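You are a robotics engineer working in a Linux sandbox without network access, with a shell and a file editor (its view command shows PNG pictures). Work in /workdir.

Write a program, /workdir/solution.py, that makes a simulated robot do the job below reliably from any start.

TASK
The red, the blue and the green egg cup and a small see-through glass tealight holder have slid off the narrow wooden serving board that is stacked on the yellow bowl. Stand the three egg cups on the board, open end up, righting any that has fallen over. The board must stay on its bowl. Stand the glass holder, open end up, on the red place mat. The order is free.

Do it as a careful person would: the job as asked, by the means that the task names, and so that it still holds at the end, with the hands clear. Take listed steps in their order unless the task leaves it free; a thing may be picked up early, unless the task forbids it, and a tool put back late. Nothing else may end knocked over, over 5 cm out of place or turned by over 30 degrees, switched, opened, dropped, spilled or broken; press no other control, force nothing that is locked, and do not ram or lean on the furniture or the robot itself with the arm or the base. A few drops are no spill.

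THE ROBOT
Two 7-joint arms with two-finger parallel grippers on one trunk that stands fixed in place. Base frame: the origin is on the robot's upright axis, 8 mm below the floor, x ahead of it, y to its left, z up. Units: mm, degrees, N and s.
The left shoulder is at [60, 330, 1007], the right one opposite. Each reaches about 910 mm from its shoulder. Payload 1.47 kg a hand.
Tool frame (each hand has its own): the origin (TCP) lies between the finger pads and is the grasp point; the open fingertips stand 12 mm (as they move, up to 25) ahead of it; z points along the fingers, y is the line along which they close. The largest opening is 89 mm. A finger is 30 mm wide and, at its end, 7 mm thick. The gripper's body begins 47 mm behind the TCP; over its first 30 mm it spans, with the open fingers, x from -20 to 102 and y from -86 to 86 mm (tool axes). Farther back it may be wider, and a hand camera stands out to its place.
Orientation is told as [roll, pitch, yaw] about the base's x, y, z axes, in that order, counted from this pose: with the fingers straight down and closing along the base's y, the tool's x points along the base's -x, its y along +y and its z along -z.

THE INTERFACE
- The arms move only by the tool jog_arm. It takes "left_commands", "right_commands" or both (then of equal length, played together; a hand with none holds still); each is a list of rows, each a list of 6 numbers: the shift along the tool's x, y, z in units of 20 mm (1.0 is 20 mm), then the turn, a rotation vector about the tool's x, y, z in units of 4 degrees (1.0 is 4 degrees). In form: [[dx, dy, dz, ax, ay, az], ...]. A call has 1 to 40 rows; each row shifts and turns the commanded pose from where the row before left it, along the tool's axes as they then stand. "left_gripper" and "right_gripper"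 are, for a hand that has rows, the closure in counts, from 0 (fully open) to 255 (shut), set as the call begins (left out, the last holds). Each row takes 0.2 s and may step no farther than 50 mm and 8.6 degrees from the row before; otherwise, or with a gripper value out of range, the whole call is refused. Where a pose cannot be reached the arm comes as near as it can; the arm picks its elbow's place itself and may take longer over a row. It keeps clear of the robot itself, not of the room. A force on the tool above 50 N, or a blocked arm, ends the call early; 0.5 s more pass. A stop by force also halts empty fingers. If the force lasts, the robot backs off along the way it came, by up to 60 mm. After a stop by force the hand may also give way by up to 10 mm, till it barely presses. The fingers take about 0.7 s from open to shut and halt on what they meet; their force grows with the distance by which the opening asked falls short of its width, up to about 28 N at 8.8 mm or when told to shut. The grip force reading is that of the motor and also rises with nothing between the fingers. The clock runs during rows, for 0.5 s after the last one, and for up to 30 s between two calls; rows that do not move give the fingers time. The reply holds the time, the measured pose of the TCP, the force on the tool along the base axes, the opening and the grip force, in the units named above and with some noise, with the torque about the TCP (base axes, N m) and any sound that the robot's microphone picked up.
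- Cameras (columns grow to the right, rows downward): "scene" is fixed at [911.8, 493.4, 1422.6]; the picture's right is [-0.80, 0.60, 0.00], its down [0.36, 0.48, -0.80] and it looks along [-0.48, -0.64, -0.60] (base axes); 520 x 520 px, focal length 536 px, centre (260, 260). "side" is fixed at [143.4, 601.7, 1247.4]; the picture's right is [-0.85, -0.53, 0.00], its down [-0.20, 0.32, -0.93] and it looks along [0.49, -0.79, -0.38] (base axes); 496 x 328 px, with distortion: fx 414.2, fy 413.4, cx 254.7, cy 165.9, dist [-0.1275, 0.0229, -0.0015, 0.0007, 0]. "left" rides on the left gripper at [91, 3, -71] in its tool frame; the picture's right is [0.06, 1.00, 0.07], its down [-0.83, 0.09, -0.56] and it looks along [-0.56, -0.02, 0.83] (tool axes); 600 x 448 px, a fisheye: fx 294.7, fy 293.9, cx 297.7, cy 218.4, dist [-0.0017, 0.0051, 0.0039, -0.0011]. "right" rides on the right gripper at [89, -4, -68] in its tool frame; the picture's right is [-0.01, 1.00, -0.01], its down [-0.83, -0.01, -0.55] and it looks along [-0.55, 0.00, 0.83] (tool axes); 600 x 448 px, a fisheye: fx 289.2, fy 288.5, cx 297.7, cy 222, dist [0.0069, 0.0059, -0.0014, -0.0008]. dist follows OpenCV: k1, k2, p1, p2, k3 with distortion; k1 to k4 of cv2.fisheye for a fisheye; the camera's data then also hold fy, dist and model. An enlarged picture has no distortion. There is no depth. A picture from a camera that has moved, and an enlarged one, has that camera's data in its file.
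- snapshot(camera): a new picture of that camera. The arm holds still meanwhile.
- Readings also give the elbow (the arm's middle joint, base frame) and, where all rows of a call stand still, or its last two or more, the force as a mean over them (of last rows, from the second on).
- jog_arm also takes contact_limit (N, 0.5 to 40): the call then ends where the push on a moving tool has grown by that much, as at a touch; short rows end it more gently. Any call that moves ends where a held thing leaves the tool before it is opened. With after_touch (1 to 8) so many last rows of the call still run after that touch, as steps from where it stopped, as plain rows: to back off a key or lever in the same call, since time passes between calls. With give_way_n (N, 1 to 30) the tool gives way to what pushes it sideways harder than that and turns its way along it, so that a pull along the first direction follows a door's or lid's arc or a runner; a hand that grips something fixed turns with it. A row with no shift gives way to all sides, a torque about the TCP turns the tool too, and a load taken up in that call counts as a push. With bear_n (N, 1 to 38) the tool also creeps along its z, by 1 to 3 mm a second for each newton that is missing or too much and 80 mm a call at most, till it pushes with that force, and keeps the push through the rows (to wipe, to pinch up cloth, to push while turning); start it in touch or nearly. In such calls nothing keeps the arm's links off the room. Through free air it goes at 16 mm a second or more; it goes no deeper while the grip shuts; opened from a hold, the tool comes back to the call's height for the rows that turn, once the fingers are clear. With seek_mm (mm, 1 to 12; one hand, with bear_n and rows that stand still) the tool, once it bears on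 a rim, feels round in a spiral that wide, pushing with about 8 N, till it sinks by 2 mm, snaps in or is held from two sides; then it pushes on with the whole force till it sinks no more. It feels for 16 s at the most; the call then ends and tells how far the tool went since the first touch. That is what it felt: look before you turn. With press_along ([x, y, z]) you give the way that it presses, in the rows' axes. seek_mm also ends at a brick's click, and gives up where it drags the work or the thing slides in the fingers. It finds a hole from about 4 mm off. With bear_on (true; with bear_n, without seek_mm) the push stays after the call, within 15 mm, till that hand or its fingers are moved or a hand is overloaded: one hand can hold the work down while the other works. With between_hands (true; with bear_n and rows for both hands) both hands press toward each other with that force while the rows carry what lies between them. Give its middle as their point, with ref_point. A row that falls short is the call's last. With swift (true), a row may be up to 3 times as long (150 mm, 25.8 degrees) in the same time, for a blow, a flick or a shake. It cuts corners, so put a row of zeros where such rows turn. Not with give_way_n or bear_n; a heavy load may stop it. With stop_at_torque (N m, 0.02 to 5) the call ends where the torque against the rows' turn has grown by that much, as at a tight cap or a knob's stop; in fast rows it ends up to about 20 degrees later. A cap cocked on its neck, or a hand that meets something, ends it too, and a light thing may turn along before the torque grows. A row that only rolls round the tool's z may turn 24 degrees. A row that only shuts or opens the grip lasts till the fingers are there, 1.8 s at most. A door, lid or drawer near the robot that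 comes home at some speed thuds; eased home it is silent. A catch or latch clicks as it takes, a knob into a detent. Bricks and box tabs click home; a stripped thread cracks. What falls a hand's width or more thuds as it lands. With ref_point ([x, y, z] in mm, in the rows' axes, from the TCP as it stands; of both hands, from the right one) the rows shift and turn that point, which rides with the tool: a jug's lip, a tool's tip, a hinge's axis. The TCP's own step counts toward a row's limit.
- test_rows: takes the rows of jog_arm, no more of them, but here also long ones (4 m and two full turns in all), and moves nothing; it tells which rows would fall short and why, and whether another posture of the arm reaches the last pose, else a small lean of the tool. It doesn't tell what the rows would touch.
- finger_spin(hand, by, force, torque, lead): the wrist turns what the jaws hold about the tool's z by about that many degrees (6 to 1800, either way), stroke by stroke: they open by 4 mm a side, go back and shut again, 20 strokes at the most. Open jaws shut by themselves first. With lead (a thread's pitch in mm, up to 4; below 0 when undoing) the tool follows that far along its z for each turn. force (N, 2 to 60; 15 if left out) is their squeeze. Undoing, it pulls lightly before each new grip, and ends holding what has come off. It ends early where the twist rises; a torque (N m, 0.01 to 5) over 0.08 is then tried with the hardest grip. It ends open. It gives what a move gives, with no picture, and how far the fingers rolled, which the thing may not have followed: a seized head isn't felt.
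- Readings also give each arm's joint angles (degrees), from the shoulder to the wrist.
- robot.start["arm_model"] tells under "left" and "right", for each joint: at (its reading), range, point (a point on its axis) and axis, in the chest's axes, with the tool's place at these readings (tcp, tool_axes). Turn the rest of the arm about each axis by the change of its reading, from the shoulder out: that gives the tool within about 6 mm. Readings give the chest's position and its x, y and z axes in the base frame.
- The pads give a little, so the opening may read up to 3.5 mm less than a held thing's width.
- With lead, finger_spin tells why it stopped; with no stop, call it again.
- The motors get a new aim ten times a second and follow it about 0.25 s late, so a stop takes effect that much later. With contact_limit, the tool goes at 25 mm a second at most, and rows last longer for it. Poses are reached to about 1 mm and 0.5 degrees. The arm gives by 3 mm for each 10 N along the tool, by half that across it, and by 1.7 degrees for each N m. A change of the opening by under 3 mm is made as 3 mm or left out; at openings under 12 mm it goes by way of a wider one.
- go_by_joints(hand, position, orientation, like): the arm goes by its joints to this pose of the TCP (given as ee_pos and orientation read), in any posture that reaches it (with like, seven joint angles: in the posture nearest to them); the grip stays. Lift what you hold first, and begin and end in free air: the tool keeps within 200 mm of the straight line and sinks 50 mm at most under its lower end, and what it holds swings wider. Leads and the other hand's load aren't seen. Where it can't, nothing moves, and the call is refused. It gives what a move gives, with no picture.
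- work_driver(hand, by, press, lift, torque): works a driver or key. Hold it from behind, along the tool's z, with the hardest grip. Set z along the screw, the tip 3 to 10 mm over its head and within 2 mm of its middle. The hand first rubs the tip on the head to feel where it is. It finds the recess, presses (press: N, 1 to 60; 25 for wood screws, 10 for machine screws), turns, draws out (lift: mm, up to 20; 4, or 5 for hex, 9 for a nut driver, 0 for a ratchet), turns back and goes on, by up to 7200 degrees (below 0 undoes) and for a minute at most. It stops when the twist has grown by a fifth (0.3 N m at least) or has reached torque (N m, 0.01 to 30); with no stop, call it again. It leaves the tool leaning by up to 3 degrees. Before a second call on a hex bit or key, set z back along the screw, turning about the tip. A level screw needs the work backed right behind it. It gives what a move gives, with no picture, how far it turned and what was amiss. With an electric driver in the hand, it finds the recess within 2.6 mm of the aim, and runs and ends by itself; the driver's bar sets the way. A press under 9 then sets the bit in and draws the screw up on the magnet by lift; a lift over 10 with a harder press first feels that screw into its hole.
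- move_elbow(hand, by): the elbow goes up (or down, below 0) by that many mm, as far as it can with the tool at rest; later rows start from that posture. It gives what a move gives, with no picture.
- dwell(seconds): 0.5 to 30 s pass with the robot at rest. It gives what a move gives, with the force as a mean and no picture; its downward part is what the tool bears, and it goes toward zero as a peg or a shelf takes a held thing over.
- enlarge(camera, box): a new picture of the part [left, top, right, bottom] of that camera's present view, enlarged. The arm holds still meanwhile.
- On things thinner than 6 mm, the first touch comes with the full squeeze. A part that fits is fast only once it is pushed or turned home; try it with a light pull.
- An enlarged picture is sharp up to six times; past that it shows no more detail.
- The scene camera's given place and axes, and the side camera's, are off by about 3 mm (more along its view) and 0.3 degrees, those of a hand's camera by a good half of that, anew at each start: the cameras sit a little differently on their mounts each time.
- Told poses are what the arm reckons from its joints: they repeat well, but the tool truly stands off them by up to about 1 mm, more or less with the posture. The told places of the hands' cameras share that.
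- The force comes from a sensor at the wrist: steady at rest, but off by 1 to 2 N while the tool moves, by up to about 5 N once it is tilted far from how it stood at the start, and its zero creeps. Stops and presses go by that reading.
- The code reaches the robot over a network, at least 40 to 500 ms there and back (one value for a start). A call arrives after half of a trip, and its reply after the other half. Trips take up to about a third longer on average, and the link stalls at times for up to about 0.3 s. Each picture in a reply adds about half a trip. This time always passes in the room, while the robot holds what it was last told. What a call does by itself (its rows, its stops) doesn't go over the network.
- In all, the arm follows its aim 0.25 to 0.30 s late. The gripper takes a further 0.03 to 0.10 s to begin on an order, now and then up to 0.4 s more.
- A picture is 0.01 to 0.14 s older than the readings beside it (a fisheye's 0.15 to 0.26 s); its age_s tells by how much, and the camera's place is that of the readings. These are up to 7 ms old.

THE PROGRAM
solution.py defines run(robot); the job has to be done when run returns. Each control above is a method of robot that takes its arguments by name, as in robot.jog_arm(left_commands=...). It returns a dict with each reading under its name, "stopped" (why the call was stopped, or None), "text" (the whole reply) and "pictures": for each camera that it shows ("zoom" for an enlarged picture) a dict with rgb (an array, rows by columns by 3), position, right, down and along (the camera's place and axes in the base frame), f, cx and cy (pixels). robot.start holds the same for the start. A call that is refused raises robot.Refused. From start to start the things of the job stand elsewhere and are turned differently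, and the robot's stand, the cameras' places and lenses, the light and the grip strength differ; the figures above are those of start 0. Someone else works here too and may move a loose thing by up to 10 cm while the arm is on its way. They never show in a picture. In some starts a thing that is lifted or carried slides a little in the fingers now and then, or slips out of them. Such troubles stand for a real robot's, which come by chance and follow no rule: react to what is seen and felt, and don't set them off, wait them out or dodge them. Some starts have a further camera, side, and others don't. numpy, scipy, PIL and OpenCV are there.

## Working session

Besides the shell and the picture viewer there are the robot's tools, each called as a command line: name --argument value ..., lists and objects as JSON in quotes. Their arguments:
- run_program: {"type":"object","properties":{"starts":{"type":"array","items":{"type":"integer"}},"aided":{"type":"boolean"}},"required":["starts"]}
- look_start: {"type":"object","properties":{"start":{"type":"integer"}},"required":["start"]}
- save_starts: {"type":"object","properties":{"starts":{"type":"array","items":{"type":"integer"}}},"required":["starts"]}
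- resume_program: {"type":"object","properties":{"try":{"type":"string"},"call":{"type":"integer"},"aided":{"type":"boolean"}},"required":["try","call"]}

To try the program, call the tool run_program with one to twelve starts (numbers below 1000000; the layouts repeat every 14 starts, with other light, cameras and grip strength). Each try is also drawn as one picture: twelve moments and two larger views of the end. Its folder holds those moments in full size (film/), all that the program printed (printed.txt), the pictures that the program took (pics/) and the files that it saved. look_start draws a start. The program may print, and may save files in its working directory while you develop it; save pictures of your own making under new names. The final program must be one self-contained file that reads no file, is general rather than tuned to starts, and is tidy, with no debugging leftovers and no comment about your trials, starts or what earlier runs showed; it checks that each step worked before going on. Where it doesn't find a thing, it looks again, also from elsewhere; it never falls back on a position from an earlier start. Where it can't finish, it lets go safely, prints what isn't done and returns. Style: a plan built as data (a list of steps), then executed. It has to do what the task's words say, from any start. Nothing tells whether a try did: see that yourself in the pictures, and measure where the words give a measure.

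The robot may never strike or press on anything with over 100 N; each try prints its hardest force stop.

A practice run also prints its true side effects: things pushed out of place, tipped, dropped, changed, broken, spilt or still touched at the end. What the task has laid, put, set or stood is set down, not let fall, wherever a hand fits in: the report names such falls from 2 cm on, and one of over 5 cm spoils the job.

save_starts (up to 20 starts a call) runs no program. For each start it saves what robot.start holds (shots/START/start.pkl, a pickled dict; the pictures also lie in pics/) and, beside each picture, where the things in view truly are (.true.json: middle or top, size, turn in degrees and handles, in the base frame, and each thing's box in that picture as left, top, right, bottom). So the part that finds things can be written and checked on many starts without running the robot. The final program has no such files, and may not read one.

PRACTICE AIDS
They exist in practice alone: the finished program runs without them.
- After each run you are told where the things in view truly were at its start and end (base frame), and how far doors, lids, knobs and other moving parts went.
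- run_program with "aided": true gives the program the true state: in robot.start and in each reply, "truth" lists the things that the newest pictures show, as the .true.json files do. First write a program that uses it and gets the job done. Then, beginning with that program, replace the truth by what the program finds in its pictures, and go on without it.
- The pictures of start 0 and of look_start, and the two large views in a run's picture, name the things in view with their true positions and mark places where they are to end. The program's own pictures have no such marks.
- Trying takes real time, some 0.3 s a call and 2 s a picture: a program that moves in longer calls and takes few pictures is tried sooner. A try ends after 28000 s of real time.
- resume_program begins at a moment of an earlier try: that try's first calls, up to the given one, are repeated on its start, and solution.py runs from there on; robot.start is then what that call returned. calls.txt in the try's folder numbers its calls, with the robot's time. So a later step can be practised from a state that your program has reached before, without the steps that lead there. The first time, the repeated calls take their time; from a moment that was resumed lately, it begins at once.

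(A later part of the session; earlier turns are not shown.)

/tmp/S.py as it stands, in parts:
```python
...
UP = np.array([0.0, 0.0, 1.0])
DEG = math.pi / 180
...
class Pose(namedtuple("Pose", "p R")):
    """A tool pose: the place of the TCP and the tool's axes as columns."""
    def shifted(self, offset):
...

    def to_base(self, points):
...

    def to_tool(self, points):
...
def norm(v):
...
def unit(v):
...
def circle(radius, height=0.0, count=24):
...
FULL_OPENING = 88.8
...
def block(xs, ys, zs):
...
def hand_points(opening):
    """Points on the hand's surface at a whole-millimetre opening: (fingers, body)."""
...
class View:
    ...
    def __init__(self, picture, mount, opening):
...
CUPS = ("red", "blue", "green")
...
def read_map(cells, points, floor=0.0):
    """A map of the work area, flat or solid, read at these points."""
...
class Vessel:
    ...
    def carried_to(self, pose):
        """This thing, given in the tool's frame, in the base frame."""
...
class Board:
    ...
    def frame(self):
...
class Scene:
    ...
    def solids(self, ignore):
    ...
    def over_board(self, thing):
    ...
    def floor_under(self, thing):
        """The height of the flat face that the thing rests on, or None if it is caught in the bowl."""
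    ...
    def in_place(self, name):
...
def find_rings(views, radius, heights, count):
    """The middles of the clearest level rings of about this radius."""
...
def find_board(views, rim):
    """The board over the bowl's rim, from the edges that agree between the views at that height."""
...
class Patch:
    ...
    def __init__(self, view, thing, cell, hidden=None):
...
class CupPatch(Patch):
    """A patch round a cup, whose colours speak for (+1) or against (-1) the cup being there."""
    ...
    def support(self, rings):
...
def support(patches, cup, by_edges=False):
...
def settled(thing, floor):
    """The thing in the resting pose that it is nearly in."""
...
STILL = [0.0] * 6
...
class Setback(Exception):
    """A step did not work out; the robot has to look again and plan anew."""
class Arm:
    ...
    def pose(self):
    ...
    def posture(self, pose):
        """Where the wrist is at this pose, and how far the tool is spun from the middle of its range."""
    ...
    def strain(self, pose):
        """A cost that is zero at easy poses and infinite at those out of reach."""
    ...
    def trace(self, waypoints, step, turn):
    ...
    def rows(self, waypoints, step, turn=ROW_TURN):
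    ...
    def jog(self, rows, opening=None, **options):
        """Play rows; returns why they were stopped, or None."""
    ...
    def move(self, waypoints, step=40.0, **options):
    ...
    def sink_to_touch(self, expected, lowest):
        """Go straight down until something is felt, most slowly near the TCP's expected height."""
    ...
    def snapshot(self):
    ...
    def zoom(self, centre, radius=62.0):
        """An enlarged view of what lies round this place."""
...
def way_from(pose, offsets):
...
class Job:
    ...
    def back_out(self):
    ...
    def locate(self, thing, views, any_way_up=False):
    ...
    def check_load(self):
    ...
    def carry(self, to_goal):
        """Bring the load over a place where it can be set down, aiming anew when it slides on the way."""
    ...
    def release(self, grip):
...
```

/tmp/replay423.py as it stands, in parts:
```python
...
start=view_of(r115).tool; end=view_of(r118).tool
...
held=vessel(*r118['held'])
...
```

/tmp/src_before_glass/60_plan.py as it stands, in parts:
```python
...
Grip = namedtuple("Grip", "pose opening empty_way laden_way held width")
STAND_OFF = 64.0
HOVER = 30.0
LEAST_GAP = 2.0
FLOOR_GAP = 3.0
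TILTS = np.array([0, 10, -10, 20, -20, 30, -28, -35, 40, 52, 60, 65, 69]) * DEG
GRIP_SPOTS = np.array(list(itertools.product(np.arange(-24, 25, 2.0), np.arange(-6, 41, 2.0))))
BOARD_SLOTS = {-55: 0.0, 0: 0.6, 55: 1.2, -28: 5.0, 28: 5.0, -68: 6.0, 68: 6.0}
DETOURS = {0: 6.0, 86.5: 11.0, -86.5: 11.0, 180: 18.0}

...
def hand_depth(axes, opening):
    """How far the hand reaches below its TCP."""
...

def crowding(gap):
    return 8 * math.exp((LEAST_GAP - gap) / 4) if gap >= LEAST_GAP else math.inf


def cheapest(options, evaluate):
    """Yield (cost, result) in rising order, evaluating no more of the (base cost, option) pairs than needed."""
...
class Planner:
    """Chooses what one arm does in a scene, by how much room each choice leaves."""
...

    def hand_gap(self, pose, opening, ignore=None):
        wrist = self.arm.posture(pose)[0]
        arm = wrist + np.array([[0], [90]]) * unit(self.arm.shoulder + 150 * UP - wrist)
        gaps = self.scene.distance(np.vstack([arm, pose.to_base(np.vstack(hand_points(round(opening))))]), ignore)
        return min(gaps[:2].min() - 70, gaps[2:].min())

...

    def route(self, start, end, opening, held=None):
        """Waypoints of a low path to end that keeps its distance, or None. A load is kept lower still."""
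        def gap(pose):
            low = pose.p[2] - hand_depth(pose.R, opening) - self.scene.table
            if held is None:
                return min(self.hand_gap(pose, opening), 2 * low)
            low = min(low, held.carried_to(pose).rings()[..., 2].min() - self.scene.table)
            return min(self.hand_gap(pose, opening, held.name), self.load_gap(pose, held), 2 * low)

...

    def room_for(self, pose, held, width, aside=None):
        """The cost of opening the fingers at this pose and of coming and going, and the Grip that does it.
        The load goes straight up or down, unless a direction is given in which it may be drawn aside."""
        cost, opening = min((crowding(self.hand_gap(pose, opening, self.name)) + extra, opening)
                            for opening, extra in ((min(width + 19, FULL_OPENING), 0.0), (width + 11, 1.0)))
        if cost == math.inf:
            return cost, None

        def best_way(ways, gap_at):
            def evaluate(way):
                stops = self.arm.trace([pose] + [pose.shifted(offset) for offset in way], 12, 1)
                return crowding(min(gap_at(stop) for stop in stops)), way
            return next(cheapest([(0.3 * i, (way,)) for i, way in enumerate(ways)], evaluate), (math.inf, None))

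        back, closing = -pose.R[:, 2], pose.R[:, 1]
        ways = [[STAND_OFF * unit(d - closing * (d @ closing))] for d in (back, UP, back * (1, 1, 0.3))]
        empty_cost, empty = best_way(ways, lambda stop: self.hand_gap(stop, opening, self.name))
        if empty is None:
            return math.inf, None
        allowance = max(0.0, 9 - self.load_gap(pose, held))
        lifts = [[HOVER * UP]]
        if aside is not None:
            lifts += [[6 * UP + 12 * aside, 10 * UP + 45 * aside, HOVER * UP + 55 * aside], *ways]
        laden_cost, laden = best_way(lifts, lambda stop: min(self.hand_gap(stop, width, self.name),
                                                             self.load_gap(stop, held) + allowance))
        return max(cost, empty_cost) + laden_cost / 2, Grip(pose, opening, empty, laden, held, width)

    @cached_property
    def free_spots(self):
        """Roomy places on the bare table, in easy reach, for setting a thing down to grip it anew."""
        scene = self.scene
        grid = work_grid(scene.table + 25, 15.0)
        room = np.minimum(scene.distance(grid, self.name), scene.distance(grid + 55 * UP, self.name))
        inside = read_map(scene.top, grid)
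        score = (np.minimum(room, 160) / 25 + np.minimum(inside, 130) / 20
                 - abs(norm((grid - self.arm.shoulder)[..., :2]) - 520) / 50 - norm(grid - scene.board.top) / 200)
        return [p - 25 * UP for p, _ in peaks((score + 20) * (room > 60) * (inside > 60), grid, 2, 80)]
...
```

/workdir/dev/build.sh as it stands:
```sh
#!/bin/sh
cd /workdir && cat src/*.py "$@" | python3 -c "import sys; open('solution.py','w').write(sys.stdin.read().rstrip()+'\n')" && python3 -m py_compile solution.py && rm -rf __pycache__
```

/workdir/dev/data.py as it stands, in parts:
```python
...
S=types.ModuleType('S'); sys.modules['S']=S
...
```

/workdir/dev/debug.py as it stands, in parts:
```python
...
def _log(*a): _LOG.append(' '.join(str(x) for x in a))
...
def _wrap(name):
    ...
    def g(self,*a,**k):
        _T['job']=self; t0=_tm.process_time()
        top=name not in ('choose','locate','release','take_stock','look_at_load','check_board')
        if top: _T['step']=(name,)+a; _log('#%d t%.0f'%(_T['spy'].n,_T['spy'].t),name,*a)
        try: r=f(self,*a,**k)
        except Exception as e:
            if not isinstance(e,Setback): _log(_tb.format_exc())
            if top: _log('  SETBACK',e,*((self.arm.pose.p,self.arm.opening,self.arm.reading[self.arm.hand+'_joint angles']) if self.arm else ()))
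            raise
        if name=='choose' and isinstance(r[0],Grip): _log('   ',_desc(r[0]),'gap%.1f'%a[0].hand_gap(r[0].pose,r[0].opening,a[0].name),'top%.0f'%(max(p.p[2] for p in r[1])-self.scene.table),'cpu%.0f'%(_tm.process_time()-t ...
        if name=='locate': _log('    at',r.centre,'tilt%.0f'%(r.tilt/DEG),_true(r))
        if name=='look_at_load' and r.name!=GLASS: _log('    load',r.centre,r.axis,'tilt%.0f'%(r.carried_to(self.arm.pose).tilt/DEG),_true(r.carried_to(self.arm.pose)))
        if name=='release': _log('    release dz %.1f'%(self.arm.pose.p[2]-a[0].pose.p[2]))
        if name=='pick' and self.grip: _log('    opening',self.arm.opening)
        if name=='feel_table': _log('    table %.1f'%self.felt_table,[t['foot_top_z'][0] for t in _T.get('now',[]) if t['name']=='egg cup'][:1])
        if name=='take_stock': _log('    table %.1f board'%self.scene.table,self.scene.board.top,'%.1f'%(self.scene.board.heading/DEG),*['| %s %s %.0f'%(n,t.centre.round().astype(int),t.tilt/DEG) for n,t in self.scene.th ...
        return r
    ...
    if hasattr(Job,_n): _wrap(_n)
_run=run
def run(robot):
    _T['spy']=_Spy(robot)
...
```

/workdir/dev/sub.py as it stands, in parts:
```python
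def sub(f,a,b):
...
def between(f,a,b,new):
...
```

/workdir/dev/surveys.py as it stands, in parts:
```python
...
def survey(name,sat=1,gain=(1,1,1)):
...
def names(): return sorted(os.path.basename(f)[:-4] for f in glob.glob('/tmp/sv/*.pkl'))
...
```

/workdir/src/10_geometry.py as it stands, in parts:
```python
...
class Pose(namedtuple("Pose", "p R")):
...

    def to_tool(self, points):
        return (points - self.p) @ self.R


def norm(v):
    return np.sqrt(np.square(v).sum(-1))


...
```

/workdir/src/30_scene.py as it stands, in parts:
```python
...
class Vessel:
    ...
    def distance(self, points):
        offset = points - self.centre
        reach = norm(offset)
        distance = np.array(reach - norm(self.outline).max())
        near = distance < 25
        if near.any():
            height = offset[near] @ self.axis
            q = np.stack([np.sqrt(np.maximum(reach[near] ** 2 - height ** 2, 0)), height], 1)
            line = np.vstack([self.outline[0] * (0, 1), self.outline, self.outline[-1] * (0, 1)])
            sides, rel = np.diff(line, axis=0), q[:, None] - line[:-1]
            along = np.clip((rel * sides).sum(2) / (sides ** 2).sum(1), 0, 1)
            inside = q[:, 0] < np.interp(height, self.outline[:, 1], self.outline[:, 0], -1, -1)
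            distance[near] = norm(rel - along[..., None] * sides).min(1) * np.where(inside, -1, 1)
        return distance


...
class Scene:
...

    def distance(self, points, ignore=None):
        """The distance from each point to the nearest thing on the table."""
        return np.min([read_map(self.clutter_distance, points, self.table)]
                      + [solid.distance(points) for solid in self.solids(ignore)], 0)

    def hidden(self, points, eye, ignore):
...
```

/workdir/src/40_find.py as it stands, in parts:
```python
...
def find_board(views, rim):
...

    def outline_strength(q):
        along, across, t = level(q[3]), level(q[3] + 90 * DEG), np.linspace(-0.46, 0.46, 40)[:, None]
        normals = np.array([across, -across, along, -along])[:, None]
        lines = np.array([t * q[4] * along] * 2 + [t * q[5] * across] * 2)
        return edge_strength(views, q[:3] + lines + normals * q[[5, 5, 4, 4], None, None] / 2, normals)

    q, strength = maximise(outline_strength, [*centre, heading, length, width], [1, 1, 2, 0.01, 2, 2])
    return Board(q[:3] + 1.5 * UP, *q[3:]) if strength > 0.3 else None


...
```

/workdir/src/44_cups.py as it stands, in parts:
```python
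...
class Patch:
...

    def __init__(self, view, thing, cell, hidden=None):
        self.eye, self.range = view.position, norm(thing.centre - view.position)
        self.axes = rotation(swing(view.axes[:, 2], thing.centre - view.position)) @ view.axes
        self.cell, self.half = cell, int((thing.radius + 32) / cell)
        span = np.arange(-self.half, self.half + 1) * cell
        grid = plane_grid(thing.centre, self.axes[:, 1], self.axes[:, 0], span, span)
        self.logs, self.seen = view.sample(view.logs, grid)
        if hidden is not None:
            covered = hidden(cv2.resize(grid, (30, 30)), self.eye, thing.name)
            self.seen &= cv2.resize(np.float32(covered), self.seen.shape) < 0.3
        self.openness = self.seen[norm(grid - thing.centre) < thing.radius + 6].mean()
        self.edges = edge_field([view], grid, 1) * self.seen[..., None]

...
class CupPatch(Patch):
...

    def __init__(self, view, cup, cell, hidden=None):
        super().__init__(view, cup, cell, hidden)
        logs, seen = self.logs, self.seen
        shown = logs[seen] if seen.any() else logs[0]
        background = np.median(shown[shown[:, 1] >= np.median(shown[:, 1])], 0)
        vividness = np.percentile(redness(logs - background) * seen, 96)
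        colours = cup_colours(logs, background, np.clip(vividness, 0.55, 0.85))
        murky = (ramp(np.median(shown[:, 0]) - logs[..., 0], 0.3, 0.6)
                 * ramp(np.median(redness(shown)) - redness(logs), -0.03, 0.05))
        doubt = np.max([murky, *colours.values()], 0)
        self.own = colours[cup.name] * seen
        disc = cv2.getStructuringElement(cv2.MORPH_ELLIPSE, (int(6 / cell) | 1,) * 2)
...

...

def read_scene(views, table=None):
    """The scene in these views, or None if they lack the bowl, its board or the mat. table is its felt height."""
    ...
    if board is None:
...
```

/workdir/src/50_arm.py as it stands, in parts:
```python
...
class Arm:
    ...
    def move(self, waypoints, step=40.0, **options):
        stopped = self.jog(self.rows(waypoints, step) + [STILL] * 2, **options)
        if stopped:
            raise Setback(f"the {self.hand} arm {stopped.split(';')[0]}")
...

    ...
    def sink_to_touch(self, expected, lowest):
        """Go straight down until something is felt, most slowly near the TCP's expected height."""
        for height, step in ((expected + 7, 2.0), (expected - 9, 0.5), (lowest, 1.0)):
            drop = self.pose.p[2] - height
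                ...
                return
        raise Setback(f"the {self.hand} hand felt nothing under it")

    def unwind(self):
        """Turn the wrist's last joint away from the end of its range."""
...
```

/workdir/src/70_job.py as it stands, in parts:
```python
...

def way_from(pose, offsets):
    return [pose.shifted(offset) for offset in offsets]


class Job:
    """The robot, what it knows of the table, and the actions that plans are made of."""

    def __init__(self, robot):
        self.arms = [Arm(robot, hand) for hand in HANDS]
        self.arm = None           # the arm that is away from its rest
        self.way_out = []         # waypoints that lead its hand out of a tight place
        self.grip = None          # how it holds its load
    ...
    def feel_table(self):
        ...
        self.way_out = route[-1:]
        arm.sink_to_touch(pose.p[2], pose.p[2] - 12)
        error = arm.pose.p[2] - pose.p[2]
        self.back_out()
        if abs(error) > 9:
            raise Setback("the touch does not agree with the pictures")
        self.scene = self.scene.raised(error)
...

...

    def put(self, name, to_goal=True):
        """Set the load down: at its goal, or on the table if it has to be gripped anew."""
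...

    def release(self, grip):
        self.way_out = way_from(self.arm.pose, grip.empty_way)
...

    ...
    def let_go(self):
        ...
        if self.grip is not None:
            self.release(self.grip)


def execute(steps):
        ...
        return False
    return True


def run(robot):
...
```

```bash
cd /workdir && rm -rf /tmp/src_before_route && cp -r src /tmp/src_before_route && cat dev/sub.py && PYTHONPATH=dev python3 - <<'EOF'
from sub import *
sub('30','''    def distance(self, points, ignore=None):
        """The distance from each point to the nearest thing on the table."""
        return np.min([read_map(self.clutter_distance, points, self.table)]
                      + [solid.distance(points) for solid in self.solids(ignore)], 0)
''','''    def distances(self, points, ignore=None):
        """For each obstacle on the table, the distance from each point to it."""
        return np.array([read_map(self.clutter_distance, points, self.table)]
                        + [solid.distance(points) for solid in self.solids(ignore)])

    def distance(self, points, ignore=None):
        return self.distances(points, ignore).min(0)
''')
sub('10','''    def to_tool(self, points):
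        return (points - self.p) @ self.R
''','''    def to_tool(self, points):
        return (points - self.p) @ self.R

    def travel_to(self, other):
        """Roughly how far the parts of the hand move between two poses."""
        return norm(self.p - other.p) + 50 * norm(self.R - other.R).sum()
''')
import re
s=open('src/60_plan.py').read()
a=s.index('    def hand_gap(self'); b=s.index('    def room_for(')
s=s[:a]+'''    def hand_gaps(self, pose, opening, ignore=None):
        """How far the hand and the forearm stay from each obstacle."""
        wrist = self.arm.posture(pose)[0]
        arm = wrist + np.array([[0], [90]]) * unit(self.arm.shoulder + 150 * UP - wrist)
        gaps = self.scene.distances(np.vstack([arm, pose.to_base(np.vstack(hand_points(round(opening))))]), ignore)
        return np.minimum(gaps[:, :2].min(1) - 70, gaps[:, 2:].min(1))

    def hand_gap(self, pose, opening, ignore=None):
        return self.hand_gaps(pose, opening, ignore).min()

    def load_gap(self, pose, held):
        return self.scene.distance(held.carried_to(pose).rings(), held.name).min()

    def all_gaps(self, pose, opening, held):
        """The gaps from the hand and from its load to each obstacle, and to the table, which needs half the room."""
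        table = self.scene.table
        gaps = [*self.hand_gaps(pose, opening, held and held.name), 2 * (pose.p[2] - hand_depth(pose.R, opening) - table)]
        if held is not None:
            rings = held.carried_to(pose).rings().reshape(-1, 3)
            gaps += [*self.scene.distances(rings, held.name).min(1), 2 * (rings[:, 2].min() - table)]
        return np.array(gaps)

    def shaft(self, pose, opening, held):
        """A place at or beside the pose from which the hand can rise."""
        def gap_along(*path):
            return min(self.all_gaps(stop, opening, held).min() for stop in self.arm.trace([pose, *path], 14, 1))

        options = [(gap_along(pose.shifted(140 * UP)) + 2, pose)]
        if options[0][0] < min(gap_along(pose), 14):
            sides = [pose.shifted(side) for side in circle(40.0, count=8)]
            options += [(gap_along(side, side.shifted(140 * UP)), side) for side in sides
                        if self.arm.strain(side) < math.inf]
        return max(options, key=lambda option: option[0])[1]

    def route(self, start, end, opening, held=None):
        """Waypoints of a low path to end that keeps its distance, or None. A load is kept lower still."""
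        ends = [(pose, self.all_gaps(pose, opening, held)) for pose in (start, end)]

        def risk(pose):
            """An obstacle that is near at an end of the path may be as near only round that end."""
            gaps = self.all_gaps(pose, opening, held)
            excused = np.min([near - 3 + 0.3 * max(pose.travel_to(place) - 25, 0) for place, near in ends], 0)
            return crowding(gaps[gaps < np.minimum(excused, ROUTE_GAP)].min(initial=math.inf) / 2 + 1) / 2

        def evaluate(*path):
            waypoints = [b for a, b in zip(path, path[1:]) if a.travel_to(b) > 0] or [end]
            return sum(map(risk, self.arm.trace([path[0]] + waypoints, 14, 6 * DEG))), waypoints

        def shaft(pose):
            """A place at or beside the pose from which the hand can rise."""
            sides = [pose.shifted(side) for side in circle(40.0, count=8)]
            options = [(0.0, (pose,))] + [(1.5 + 0.1 * self.arm.strain(side), (side,)) for side in sides]
            rated = cheapest(options, lambda foot: (evaluate(pose, foot, foot.shifted(140 * UP))[0], foot))
            return next(rated, (None, pose))[1]

        first, last = shaft(start), shaft(end)
        paths, lowest = ([], max(start.p[2], end.p[2])) if held else ([(0.0, (start, end))], 0.0)
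        for height in sorted({max(self.scene.table + rise, lowest) for rise in CRUISING_HEIGHTS}):
            up, down = (pose.shifted(UP * max(height - pose.p[2], 0)) for pose in (first, last))
            cost = (height - self.scene.table) / (60 if held else 300)
            paths.append((cost, (start, first, up, down, last, end)))
            for turning_place in (up.p, down.p) if held else ():
                turn = [Pose(turning_place, up.R), Pose(turning_place, down.R)]
                if all(self.arm.strain(pose) < math.inf for pose in turn):
                    paths.append((cost + 0.7, (start, first, up, *turn, down, last, end)))
        return next(cheapest(paths, evaluate), (None, None))[1]

'''+s[b:]
a=s.index('    def shaft(self, pose, opening, held)'); b=s.index('    def route(')
s=s[:a]+s[b:]
s=s.replace('''HOVER = 30.0
''','''HOVER = 30.0
HOVER_OVER_CUPS = 54.0
ROUTE_GAP = 26.0
''').replace('''BOARD_SLOTS = {-55: 0.0, 0: 0.6, 55: 1.2, -28: 5.0, 28: 5.0, -68: 6.0, 68: 6.0}
''','''CRUISING_HEIGHTS = (60, 80, 110, 140, 165, 190, 220, 260, 310, 370)
# Costs of places along the board from the bowl's middle, and of setting a thing on the table at a tilt to grip it anew.
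BOARD_SLOTS = {-55: 0.0, 0: 0.6, 55: 1.2, -68: 3.5, 68: 3.5, -28: 4.0, 28: 4.0, -84: 4.5, 84: 4.5, -100: 5.0, 100: 5.0}
''').replace('''        lifts = [[HOVER * UP]]
''','''        lifts = [[UP * (HOVER_OVER_CUPS if self.scene.over_board(held.carried_to(pose)) else HOVER)]]
''')
open('src/60_plan.py','w').write(s)
EOF
python3 /tmp/replay423.py; cat dev/monte.py; cat dev/eval_plan.py
```

```text
def sub(f,a,b):
    import glob
    f=glob.glob('/workdir/src/%s*'%f)[0] if '/' not in f else f
    s=open(f).read(); assert s.count(a)==1,(f,a,s.count(a)); open(f,'w').write(s.replace(a,b))
def between(f,a,b,new):
    import glob
    f=glob.glob('/workdir/src/%s*'%f)[0] if '/' not in f else f
    s=open(f).read(); assert s.count(a)==1,(f,a,s.count(a)); i=s.index(a); j=s.index(b,i) if b else len(s); open(f,'w').write(s[:i]+new+s[j:])
[732.7 221.1 819.7] [684.7  71.6 906.4] {'red': array([697.7, 206.8, 773.6]), 'blue': array([686.8, -34.8, 860.4]), 'green': array([733.5, 221.2, 773.9]), 'glass': array([ 716.2, -369.5,  783.0])} [687.0  19.8 839.1] 305.20585861395705
[array([732.7, 221.1, 972.5]), array([684.7,  71.6, 972.5]), array([684.7,  71.6, 906.4])]
[732.7 221.1 833.5] hand 15.4 load 1.2
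[732.7 221.1 847.4] hand 15.3 load 15.1
[732.7 221.1 861.3] hand 15.3 load 27.1
[732.7 221.1 875.2] hand 19.9 load 28.1
[732.7 221.1 889.1] hand 28.4 load 30.7
[732.7 221.1 903.0] hand 29.1 load 38.5
[732.7 221.1 916.9] hand 29.8 load 49.1
[732.7 221.1 930.8] hand 30.4 load 61.0
[732.7 221.1 944.7] hand 32.3 load 68.0
[732.7 221.1 958.6] hand 38.9 load 68.0
[732.7 221.1 972.5] hand 48.5 load 68.0
[728.7 208.7 972.5] hand 48.3 load 66.9
[724.7 196.2 972.5] hand 48.6 load 68.1
[720.7 183.7 972.5] hand 51.3 load 70.3
[716.7 171.3 972.5] hand 53.8 load 74.1
[712.7 158.8 972.5] hand 54.1 load 74.9
[708.7 146.4 972.5] hand 49.9 load 76.7
[704.7 133.9 972.5] hand 46.2 load 73.8
[700.7 121.4 972.5] hand 45.7 load 66.8
[696.7 109.0 972.5] hand 48.3 load 60.6
[692.7  96.5 972.5] hand 52.0 load 55.3
[688.7  84.0 972.5] hand 56.4 load 50.9
[684.7  71.6 972.5] hand 58.8 load 47.6
[684.7  71.6 959.3] hand 45.7 load 34.8
[684.7  71.6 946.1] hand 32.7 load 25.4
[684.7  71.6 932.9] hand 25.1 load 25.5
[684.7  71.6 919.7] hand 25.2 load 25.1
[684.7  71.6 906.4] hand 21.8 load 25.1
start 6.501084173670566 -1.7886184416656212
import sys; sys.path.insert(0,'dev')
from data import *
from multiprocessing import Pool
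scenes=pickle.load(open('/tmp/scenes.pkl','rb'))
ARMS={n:[Arm(types.SimpleNamespace(start=pickle.load(open(f'shots/{n}/start.pkl','rb'))),h) for h in HANDS] for n in scenes}
def case(i):
    g=np.random.default_rng(i); n=sorted(scenes)[i%len(scenes)]; sc=scenes[n]; sc.things={}
    slots=Planner(sc,ARMS[n][0],'red').goals
    for k,(p,_) in zip(('blue','green'),slots): sc.things[k]=Vessel(k,p,UP,CUP_OUTLINE).resting_on(p[2])
    kind=g.choice(['up','lie','lie','down'])
    while True:
        p=sc.bowl.centre+level(g.uniform(0,200)*DEG)*g.uniform(85,200); c=Vessel('red',p,UP,CUP_OUTLINE)
        c=replace(c,axis={'up':UP,'down':-UP,'lie':lying_axis(c,g.uniform(0,6.28))}[kind]).resting_on(sc.table)
        if sc.distance(c.rings().reshape(-1,3)).min()>0 and read_map(sc.top,p)>15: break
    sc.things['red']=c
    return n,sc,c,kind
def one(i):
    n,sc,c,kind=case(i); t=time.time()
    for a in ARMS[n]:
        cost,g=next(Planner(sc,a,'red').grasps(c),(None,None))
        if g: break
    return i,n,kind,a.hand if g else None,sc.board.frame.to_tool(c.centre)[:2],c.axis@sc.board.frame.R,norm((c.centre-sc.bowl.centre)[:2]),time.time()-t
if __name__=='__main__':
    out=Pool(2).map(one,range(int(sys.argv[1])),4); pickle.dump(out,open('/tmp/monte.pkl','wb'))
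    im=np.full((900,640,3),255,np.uint8); P=lambda q:(int(440-2*q[0]),int(450+2*q[1]))
    cv2.circle(im,P((0,0)),180,(200,200,0),1); cv2.rectangle(im,P((150,47)),P((-150,-47)),(150,100,0),1)
    for i,n,kind,h,q,ax,r,t in out:
        col={None:(255,0,0),'left':(0,160,0),'right':(0,0,255)}[h]
        if kind=='lie': cv2.arrowedLine(im,P(q-6*ax[:2]),P(q+6*ax[:2]),col,2,tipLength=.4)
        else: cv2.circle(im,P(q),6,col,2 if kind=='up' else -1)
    save(im,'view/a.png')
    for k in ('up','lie','down'): print(k,Counter(o[3] for o in out if o[2]==k))
    print('max time',max(o[-1] for o in out))
import sys; sys.path.insert(0,'dev')
from data import *
np.set_printoptions(precision=0,suppress=True,linewidth=200,floatmode='fixed')
scenes=pickle.load(open('/tmp/scenes.pkl','rb'))
def desc(pl,g):
    lean,h=lean_and_heading(g.pose.R); R=g.pose.R
    return 'h%.0f t%.0f r%.0f spin%.0f gap%.1f op%.0f'%(h/DEG,math.atan2(R[2,0],-R[2,2])/DEG,math.asin(R[2,1])/DEG,pl.arm.posture(g.pose)[1]/DEG,pl.hand_gap(g.pose,g.opening,pl.name),g.opening-g.width)
for n in (list(map(int,sys.argv[1:])) or sorted(scenes)):
    sc=scenes[n]; robot=types.SimpleNamespace(start=pickle.load(open(f'shots/{n}/start.pkl','rb')))
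    arms={h:Arm(robot,h) for h in HANDS}
    for nm in CUPS: sc.things[nm]=replace(sc.things[nm],outline=CUP_OUTLINE).resting_on(sc.table)
    for nm in (GLASS,'green','blue','red') if n!=6 else (GLASS,'red','green','blue'):
        for k in range(4):
            if sc.in_place(nm): break
            t=time.time(); pl=Planner(sc,arms['right' if nm==GLASS else 'left'],nm)
            c,g=next(pl.grasps(sc.things[nm]),(None,None))
            if g is None: print(n,nm,'NO GRASP'); break
            c2,p=next(pl.set_downs(g.held,g.width,g.pose))
            r=pl.route(g.pose.shifted(g.laden_way[-1]),p.pose.shifted(p.laden_way[-1]),g.width,g.held)
            t0=sc.things[nm].tilt; sc.things[nm]=th=g.held.carried_to(p.pose)
            if c>4 or t0>0.1 or not r: print(n,nm,'%.0f>%.0f'%(t0/DEG,th.tilt/DEG),'c%.1f'%c,desc(pl,g),g.held.centre[::2],'END' if abs(g.held.axis[1])>.7 else 'w%.0f'%g.width,'=> c%.1f'%c2,desc(pl,p),th.centre,r and round(r[0].p[2]-sc.table),'%.0fs'%(time.time()-t),flush=True)
```

```bash
cd /workdir && PYTHONPATH=dev python3 - <<'EOF'
from sub import *
sub('50','''        stopped = self.jog(self.rows(waypoints, step) + [STILL] * 2, **options)
''','''        """Go through the waypoints, halting for a row at each so that no corner is cut."""
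        stopped = self.jog(self.rows([pose for pose in waypoints for _ in range(2)], step) + [STILL], **options)
''')
sub('50','''        """Go straight down until something is felt, most slowly near the TCP's expected height."""
''','''        """Go straight down, most slowly near the TCP's expected height; returns whether something was felt."""
''')
sub('50','''                return
        raise Setback(f"the {self.hand} hand felt nothing under it")
''','''                return True
        return False
''')
sub('70','''        arm.sink_to_touch(pose.p[2], pose.p[2] - 12)
        error = arm.pose.p[2] - pose.p[2]
        self.back_out()
        if abs(error) > 9:
''','''        touched = arm.sink_to_touch(pose.p[2], pose.p[2] - 12)
        error = arm.pose.p[2] - pose.p[2]
        self.back_out()
        if not touched or abs(error) > 9:
''')
between('70','    def put(self, name, to_goal=True):','    def release(self, grip):','''    def check_board(self):
        """Make sure, with both hands' cameras, that the cups on the board stand where the scene says."""
        scene = self.scene
        cups = [scene.things[name] for name in CUPS if name != self.grip.held.name and scene.in_place(name)]
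        if cups:
            views = [arm.snapshot() if arm is self.arm else arm.zoom(scene.board.top + 20 * UP, 170) for arm in self.arms]
            for cup in cups:
                if shifted_on_board(scene, cup, views):
                    raise Setback(f"the {cup.name} one has moved on the board")

    def land(self, to_goal):
        """Lower the load until it touches at the expected height, or twice at the same height a little above."""
        arm, errors = self.arm, []
        for _ in range(3):
            landing = self.carry(to_goal)
            hover, height = arm.pose, landing.pose.p[2]
            on_board = self.scene.over_board(landing.held.carried_to(landing.pose))
            if on_board:
                self.check_board()
            touched = arm.sink_to_touch(height, height - (13 if on_board else 28))
            self.check_load()
            error = arm.pose.p[2] - height
            if touched and (error < 8 or error < 25 and any(abs(error - other) < 2 for other in errors)):
                return landing
            errors.append(error)
            arm.move([hover], 6.0)
        raise Setback(f"the {landing.held.name} one finds no footing")

    def put(self, name, to_goal=True):
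        """Set the load down: at its goal, or on the table if it has to be gripped anew."""
        if self.grip is None:
            return
        arm, landing = self.arm, self.land(to_goal)
        thing = self.grip.held.carried_to(arm.pose)
        self.release(landing)
        self.scene.things[name] = thing = settled(thing, self.scene.floor_under(thing))
        self.back_out()
        if norm(self.locate(thing, [arm.zoom(thing.centre)]).centre - thing.centre) > 20:
            raise Setback(f"the {name} one did not stay where it was put")

''')
sub('44','''    def __init__(self, view, thing, cell, hidden=None):
''','''    def __init__(self, view, thing, cell, hidden=None, margin=32):
''')
sub('44','int((thing.radius + 32) / cell)','int((thing.radius + margin) / cell)')
sub('44','''    def __init__(self, view, cup, cell, hidden=None):
        super().__init__(view, cup, cell, hidden)
''','''    def __init__(self, view, cup, cell, hidden=None, margin=32):
        super().__init__(view, cup, cell, hidden, margin)
''')
sub('44','''def read_scene(''','''def shifted_on_board(scene, cup, views):
    """Whether the views show the cup clearly better at another place on the board than at its given one."""
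    patches = [CupPatch(view, cup, 1.6, margin=120) for view in views]
    shifts = block(range(-110, 111, 5), range(-30, 31, 5), [0]) @ scene.board.frame.R.T
    scores = np.array([support(patches, replace(cup, centre=cup.centre + shift)) for shift in shifts])
    return scores.max() > max(scores[norm(shifts) < 11].max() + 0.15, 0.35)


def read_scene(''')
EOF
python3 - <<'EOF'
import sys; sys.path.insert(0,'/workdir/dev')
from surveys import *
import re
old=S.maximise
def strength(name):
    views,T=survey(name); got=[]
    def m(*a,**k):
        r=old(*a,**k); got.append(r[1]); return r
    S.maximise=m
    tb=T['egg cup'][0]['foot_top_z'][0] if not name.startswith('017_start423') else 752.5
    tb=T['enamel bowl'][0]['foot_top_z'][0]
    rings=find_rings(views,86,[tb+81],1); b=find_board(views,rings[0][0]); S.maximise=old
    return '%s %.2f %.2f %s'%(name,rings[0][1],got[-1],b and b.frame.to_tool(rings[0][0])[:2])
N=names()
print(*[strength(n) for n in N if n.startswith('017_start423')],sep=' | ')
print(*[strength(n) for n in N if n.endswith('_0') and n[:3] in('013','017')],sep=' | ')
EOF
```

```text
017_start423_0 0.47 0.64 [-1.9 -5.8] | 017_start423_1 0.47 0.64 [-2.2 -5.9] | 017_start423_10 0.73 0.29 None | 017_start423_11 0.76 0.25 None | 017_start423_12 0.75 0.34 [-69.6 -30.2] | 017_start423_13 0.72 0.33 [61.6 42.3] | 017_start423_14 0.75 0.29 None | 017_start423_15 0.74 0.29 None | 017_start423_16 0.75 0.35 [36.8 45.4] | 017_start423_17 0.75 0.29 None | 017_start423_18 0.73 0.29 None | 017_start423_19 0.75 0.27 None | 017_start423_2 0.74 0.32 [-69.5 -34.1] | 017_start423_20 0.74 0.34 [-75.9 -32.0] | 017_start423_21 0.73 0.34 [-51.9 -22.0] | 017_start423_22 0.74 0.28 None | 017_start423_23 0.73 0.28 None | 017_start423_24 0.75 0.31 [-71.3 -42.0] | 017_start423_25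 0.74 0.35 [-69.1 -28.5] | 017_start423_26 0.72 0.27 None | 017_start423_3 0.76 0.34 [ 70.8 -28.2] | 017_start423_4 0.74 0.33 [-71.2 -36.0] | 017_start423_5 0.73 0.31 [-69.0 -33.5] | 017_start423_6 0.76 0.32 [-73.2 -36.0] | 017_start423_7 0.75 0.34 [-72.9 -35.0] | 017_start423_8 0.74 0.35 [39.7 45.9] | 017_start423_9 0.75 0.29 None
013_start61_0 0.46 0.56 [ 7.4 -0.7] | 013_start62_0 0.42 0.42 [ 2.2 -4.5] | 013_start63_0 0.47 0.56 [ 5.5 -0.0] | 013_start64_0 0.45 0.48 [-0.7 -2.3] | 013_start65_0 0.42 0.49 [-7.8  0.5] | 013_start66_0 0.45 0.42 [-2.2 -1.5] | 013_start67_0 0.46 0.48 [1.7 2.5] | 013_start68_0 0.43 0.48 [-0.6  5.0] | 013_start69_0 0.44 0.53 [2.9 0.9] | 013_start71_0 0.46 0.48 [ 0.6 -5.3] | 013_start72_0 0.45 0.54 [3.9 3.0] | 013_start74_0 0.40 0.47 [3.9 2.4] | 017_start420_0 0.45 0.52 [-5.0 -2.9] | 017_start421_0 0.46 0.51 [-2.6 -4.2] | 017_start422_0 0.44 0.52 [1.4 4.7] | 017_start423_0 0.47 0.64 [-1.9 -5.8] | 017_start424_0 0.46 0.54 [ 3.5 -0.6] | 017_start425_0 0.47 0.65 [ 4.2 -0.5] | 017_start426_0 0.42 0.57 [ 3.1 -1.8] | 017_start428_0 0.45 0.47 [-2.8 -2.2] | 017_start430_0 0.47 0.58 [-2.3 -2.3] | 017_start431_0 0.44 0.45 [1.3 4.0] | 017_start432_0 0.45 0.56 [-4.8  3.4] | 017_start433_0 0.44 0.53 [ 5.6 -0.6]
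```

```bash
cd /workdir && PYTHONPATH=dev python3 - <<'EOF'
from sub import *
sub('40','''if strength > 0.3 else None''','''if strength > 0.3 and norm((q[:3] - rim)[:2]) < 45 else None''')
between('60','    def room_for(','    @cached_property\n    def free_spots','''    def best_way(self, pose, ways, gap_at):
        """The cost of the best of these ways from the pose, each a list of offsets, and that way."""
        def evaluate(way):
            stops = self.arm.trace([pose] + way_from(pose, way), 12, 1)
            return crowding(min(gap_at(stop) for stop in stops)), way

        return next(cheapest([(0.3 * i, (way,)) for i, way in enumerate(ways)], evaluate), (math.inf, []))

    def empty_way(self, pose, opening):
        """The best way to draw the open fingers off what stands between them, and its cost."""
        back, closing = -pose.R[:, 2], pose.R[:, 1]
        ways = [[STAND_OFF * unit(d - closing * (d @ closing))] for d in (back, UP, back * (1, 1, 0.3))]
        return self.best_way(pose, ways, lambda stop: self.hand_gap(stop, opening, self.name))

    def room_for(self, pose, held, width, aside=None):
        """The cost of opening the fingers at this pose and of coming and going, and the Grip that does it.
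        The load goes straight up or down, unless a direction is given in which it may be drawn aside."""
        cost, opening = min((crowding(self.hand_gap(pose, opening, self.name)) + extra, opening)
                            for opening, extra in ((min(width + 19, FULL_OPENING), 0.0), (width + 11, 1.0)))
        empty_cost, empty = self.empty_way(pose, opening) if cost < math.inf else (cost, [])
        if not empty:
            return math.inf, None
        allowance = max(0.0, 9 - self.load_gap(pose, held))
        lifts = [[UP * (HOVER_OVER_CUPS if self.scene.over_board(held.carried_to(pose)) else HOVER)]]
        if aside is not None:
            lifts += [[6 * UP + 12 * aside, 10 * UP + 45 * aside, HOVER * UP + 55 * aside], *retreats(pose)]
        laden_cost, laden = self.best_way(pose, lifts, lambda stop: min(self.hand_gap(stop, width, self.name),
                                                                        self.load_gap(stop, held) + allowance))
        return max(cost, empty_cost) + laden_cost / 2, Grip(pose, opening, empty, laden, held, width)

''')
sub('60','''        back, closing = -pose.R[:, 2], pose.R[:, 1]
        ways = [[STAND_OFF * unit(d - closing * (d @ closing))] for d in (back, UP, back * (1, 1, 0.3))]
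        return self.best_way(pose, ways, lambda''','''        return self.best_way(pose, retreats(pose), lambda''')
sub('60','''def crowding(gap):''','''def way_from(pose, offsets):
    return [pose.shifted(offset) for offset in offsets]


def retreats(pose):
    """Straight ways out of a pose that keep to the plane between the pads."""
    back, closing = -pose.R[:, 2], pose.R[:, 1]
    return [[STAND_OFF * unit(way - closing * (way @ closing))] for way in (back, UP, back * (1, 1, 0.3))]


def crowding(gap):''')
sub('70','''def way_from(pose, offsets):
    return [pose.shifted(offset) for offset in offsets]


''','')
sub('70','''            self.release(self.grip)
''','''            _, way = Planner(self.scene, self.arm, self.grip.held.name).empty_way(self.arm.pose, self.grip.opening)
            self.release(self.grip._replace(empty_way=way))
''')
EOF
sed -n '/def room_for/,/^    @cached/p' src/60_plan.py
```

```text
    def room_for(self, pose, held, width, aside=None):
        """The cost of opening the fingers at this pose and of coming and going, and the Grip that does it.
        The load goes straight up or down, unless a direction is given in which it may be drawn aside."""
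        cost, opening = min((crowding(self.hand_gap(pose, opening, self.name)) + extra, opening)
                            for opening, extra in ((min(width + 19, FULL_OPENING), 0.0), (width + 11, 1.0)))
        empty_cost, empty = self.empty_way(pose, opening) if cost < math.inf else (cost, [])
        if not empty:
            return math.inf, None
        allowance = max(0.0, 9 - self.load_gap(pose, held))
        lifts = [[UP * (HOVER_OVER_CUPS if self.scene.over_board(held.carried_to(pose)) else HOVER)]]
        if aside is not None:
            lifts += [[6 * UP + 12 * aside, 10 * UP + 45 * aside, HOVER * UP + 55 * aside], *retreats(pose)]
        laden_cost, laden = self.best_way(pose, lifts, lambda stop: min(self.hand_gap(stop, width, self.name),
                                                                        self.load_gap(stop, held) + allowance))
        return max(cost, empty_cost) + laden_cost / 2, Grip(pose, opening, empty, laden, held, width)

    @cached_property
```

```bash
cd /workdir && PYTHONPATH=dev python3 - <<'EOF'
from sub import *
between('60','    def load_gap(self','    def route(','''    def load_gaps(self, pose, held):
        return self.scene.distances(held.carried_to(pose).rings().reshape(-1, 3), held.name).min(1)

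    def all_gaps(self, pose, opening, held):
        """The gaps from the hand and from its load to each obstacle, and to the table, which needs half the room."""
        lowest = pose.p[2] - hand_depth(pose.R, opening)
        if held is None:
            return np.append(self.hand_gaps(pose, opening), 2 * (lowest - self.scene.table))
        lowest = min(lowest, held.carried_to(pose).rings()[..., 2].min())
        return np.hstack([self.hand_gaps(pose, opening, held.name), self.load_gaps(pose, held),
                          2 * (lowest - self.scene.table)])

''')
sub('60','''        allowance = max(0.0, 9 - self.load_gap(pose, held))
''','''        allowances = np.maximum(0.0, 9 - self.load_gaps(pose, held))
''')
sub('60','''        laden_cost, laden = self.best_way(pose, lifts, lambda stop: min(self.hand_gap(stop, width, self.name),
                                                                        self.load_gap(stop, held) + allowance))
''','''        laden_cost, laden = self.best_way(pose, lifts, lambda stop: min(self.hand_gap(stop, width, self.name),
                                                                        *self.load_gaps(stop, held) + allowances))
''')
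sub('/workdir/dev/eval_plan.py',"if c>4 or t0>0.1 or not r: print","top=r and round(max(w.p[2] for w in r)-sc.table)\n            if c>8 or t0>0.1 or not r or top>200: print")
sub('/workdir/dev/eval_plan.py',"r and round(r[0].p[2]-sc.table)","top,r and len(r)")
EOF
time python3 dev/eval_plan.py
```

```text
0 blue 0>0 c1.3 h-20 t20 r0 spin2 gap20.7 op19 [-4. 16.] w44 => c0.9 h-64 t20 r-0 spin-32 gap13.2 op19 [655. -97. 866.] 220 4 3s
0 red 86>90 c19.6 h50 t-10 r12 spin68 gap4.6 op19 [-6. 16.] END => c11.2 h-4 t0 r0 spin2 gap85.9 op19 [645. 270. 780.] 90 3 3s
0 red 90>0 c7.1 h86 t52 r-0 spin111 gap8.7 op19 [ 2. 22.] w44 => c2.5 h86 t-38 r-0 spin101 gap14.4 op19 [634.  11. 866.] 180 2 5s
2 blue 0>0 c1.1 h70 t10 r0 spin46 gap16.2 op19 [-2. 16.] w44 => c0.9 h-72 t10 r0 spin-42 gap14.5 op19 [640. -40. 848.] 220 3 2s
2 red 180>87 c15.2 h50 t-35 r-0 spin48 gap35.0 op19 [ 6. 24.] w38 => c12.8 h63 t59 r-0 spin92 gap21.2 op19 [570. 315. 760.] 74 2 1s
2 red 87>0 c4.5 h63 t-20 r-0 spin55 gap41.7 op19 [-10.  18.] w44 => c3.2 h-72 t66 r0 spin-68 gap15.6 op19 [635.  70. 848.] 178 2 3s
3 green 0>0 c3.5 h30 t0 r0 spin39 gap14.8 op19 [ 0. 16.] w44 => c2.0 h3 t0 r0 spin26 gap16.7 op19 [683.  70. 860.] 260 4 4s
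3 blue 0>0 c3.3 h-30 t30 r0 spin-25 gap11.9 op19 [-6. 14.] w44 => c1.1 h-57 t30 r0 spin-31 gap11.1 op19 [689. -40. 860.] 220 3 6s
3 red 0>0 c2.2 h-80 t20 r0 spin-76 gap20.5 op19 [-4. 16.] w44 => c1.6 h-87 t20 r0 spin-67 gap13.2 op19 [686.  15. 860.] 220 4 3s
4 red 86>0 c5.3 h-139 t-20 r-0 spin-132 gap36.2 op19 [-10.  18.] w44 => c3.1 h-89 t66 r0 spin-88 gap15.6 op19 [626.  81. 864.] 178 2 4s
5 blue 0>0 c1.7 h20 t10 r-0 spin33 gap28.5 op19 [-2. 16.] w44 => c1.6 h-69 t10 r0 spin-29 gap14.5 op19 [ 609. -152.  862.] 220 3 2s
6 red 38>0 c8.6 h-48 t10 r-24 spin-53 gap7.8 op19 [ 6. 32.] w44 => c0.5 h-128 t-27 r-0 spin-89 gap25.1 op19 [647.  17. 849.] 193 2 3s
7 blue 0>0 c1.4 h10 t10 r0 spin15 gap35.1 op19 [-2. 16.] w44 => c1.3 h-57 t10 r-0 spin-20 gap14.5 op19 [592. -89. 862.] 220 3 2s
9 green 0>0 c0.6 h20 t10 r-0 spin32 gap24.7 op19 [-2. 16.] w44 => c0.4 h1 t10 r0 spin34 gap14.5 op19 [628. -12. 862.] 220 3 1s
10 red 86>0 c4.4 h87 t-35 r-0 spin88 gap50.2 op19 [-12.  26.] w44 => c2.1 h-91 t51 r0 spin-72 gap11.9 op19 [685. -90. 867.] 260 4 5s
11 green 0>0 c1.0 h0 t10 r0 spin4 gap65.0 op19 [-2. 16.] w44 => c0.9 h-30 t10 r0 spin1 gap14.5 op19 [677. -39. 867.] 220 3 3s
11 red 86>90 c17.7 h-59 t69 r0 spin-59 gap12.1 op19 [ 4. 26.] END => c11.2 h-0 t0 r0 spin4 gap45.5 op19 [630. 285. 781.] 78 3 4s
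11 red 90>0 c7.6 h-104 t-28 r-0 spin-86 gap16.6 op19 [-10.  20.] w44 => c2.8 h-75 t62 r0 spin-71 gap16.5 op19 [678.  71. 867.] 180 2 4s
12 green 0>0 c0.8 h20 t0 r0 spin10 gap45.4 op19 [ 0. 16.] w44 => c0.7 h-25 t0 r0 spin13 gap16.7 op19 [590. -86. 865.] 220 3 2s
12 red 180>87 c21.7 h-100 t69 r0 spin-98 gap5.9 op19 [ 0. 14.] w43 => c11.3 h-85 t-25 r-0 spin-78 gap91.5 op19 [570. 375. 777.] 63 3 3s
12 red 87>0 c4.6 h95 t-20 r0 spin79 gap113.5 op19 [-10.  18.] w44 => c3.3 h-85 t67 r0 spin-77 gap15.6 op19 [609.  23. 865.] 190 3 3s
13 green 0>0 c0.6 h10 t10 r0 spin3 gap36.1 op19 [-2. 16.] w44 => c0.4 h-27 t10 r0 spin10 gap14.5 op19 [620. -91. 864.] 220 3 2s
13 blue 0>0 c2.0 h40 t10 r-0 spin57 gap16.5 op19 [-2. 16.] w44 => c1.6 h-87 t10 r0 spin-58 gap14.5 op19 [632. -37. 864.] 220 3 5s
15 blue 0>0 c1.1 h30 t0 r0 spin-3 gap95.2 op19 [ 0. 16.] w44 => c1.2 h-58 t0 r0 spin-34 gap16.7 op19 [618.  73. 861.] 220 3 2s
15 red 86>0 c4.7 h-61 t65 r0 spin-79 gap29.0 op19 [ 0. 24.] w44 => c1.8 h-73 t-21 r-0 spin-46 gap19.0 op19 [602. 125. 861.] 184 2 3s
real	2m21.580s
user	2m13.297s
sys	0m1.620s
```

```bash
cd /workdir && PYTHONPATH=dev python3 - <<'EOF'
from sub import *
sub('30','near = distance < 25','near = distance < 30')
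sub('/workdir/dev/debug.py',"        if name=='pick' and self.grip","        if name=='check_board' and _T.get('shift'): _log('    board',*_T.pop('shift'))\n        if name=='pick' and self.grip")
sub('/workdir/dev/debug.py',"_run=run\n","""_sob=shifted_on_board
def shifted_on_board(scene,cup,views):
    patches=[CupPatch(v,cup,1.6,margin=120) for v in views]
    _T.setdefault('shift',[]).append('%s %s'%(cup.name,['%.2f'%support([p],cup) for p in patches]))
    return _sob(scene,cup,views)
_run=run
""")
EOF
time python3 dev/eval_plan.py 0 3 9 10 11 | cut -c1-170; dev/build.sh dev/debug.py
```

```text
0 blue 0>0 c1.3 h-20 t20 r0 spin2 gap20.7 op19 [-4. 16.] w44 => c0.9 h-64 t20 r-0 spin-32 gap13.2 op19 [655. -97. 866.] 220 4 2s
0 red 86>90 c19.6 h50 t-10 r12 spin68 gap4.6 op19 [-6. 16.] END => c11.2 h-4 t0 r0 spin2 gap85.9 op19 [645. 270. 780.] 90 3 2s
0 red 90>0 c7.1 h86 t52 r-0 spin111 gap8.7 op19 [ 2. 22.] w44 => c2.5 h86 t-38 r-0 spin101 gap14.4 op19 [634.  11. 866.] 180 2 5s
3 green 0>0 c3.5 h30 t0 r0 spin39 gap14.8 op19 [ 0. 16.] w44 => c2.0 h3 t0 r0 spin26 gap16.7 op19 [683.  70. 860.] 260 4 4s
3 blue 0>0 c3.3 h-30 t30 r0 spin-25 gap11.9 op19 [-6. 14.] w44 => c1.1 h-57 t30 r0 spin-31 gap11.1 op19 [689. -40. 860.] 220 3 7s
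3 red 0>0 c2.2 h-80 t20 r0 spin-76 gap20.5 op19 [-4. 16.] w44 => c1.6 h-87 t20 r0 spin-67 gap13.2 op19 [686.  15. 860.] 220 4 3s
9 green 0>0 c0.6 h20 t10 r-0 spin32 gap24.7 op19 [-2. 16.] w44 => c0.4 h1 t10 r0 spin34 gap14.5 op19 [628. -12. 862.] 220 3 2s
10 red 86>0 c4.4 h87 t-35 r-0 spin88 gap50.2 op19 [-12.  26.] w44 => c2.1 h-91 t51 r0 spin-72 gap11.9 op19 [685. -90. 867.] 260 4 6s
11 red 86>90 c17.7 h-59 t69 r0 spin-59 gap12.1 op19 [ 4. 26.] END => c11.2 h-0 t0 r0 spin4 gap45.5 op19 [630. 285. 781.] 78 3 4s
11 red 90>0 c7.6 h-104 t-28 r-0 spin-86 gap16.6 op19 [-10.  20.] w44 => c2.8 h-75 t62 r0 spin-71 gap16.5 op19 [678.  71. 867.] 180 2 4s
real	1m5.124s
user	1m0.378s
sys	0m0.730s
```

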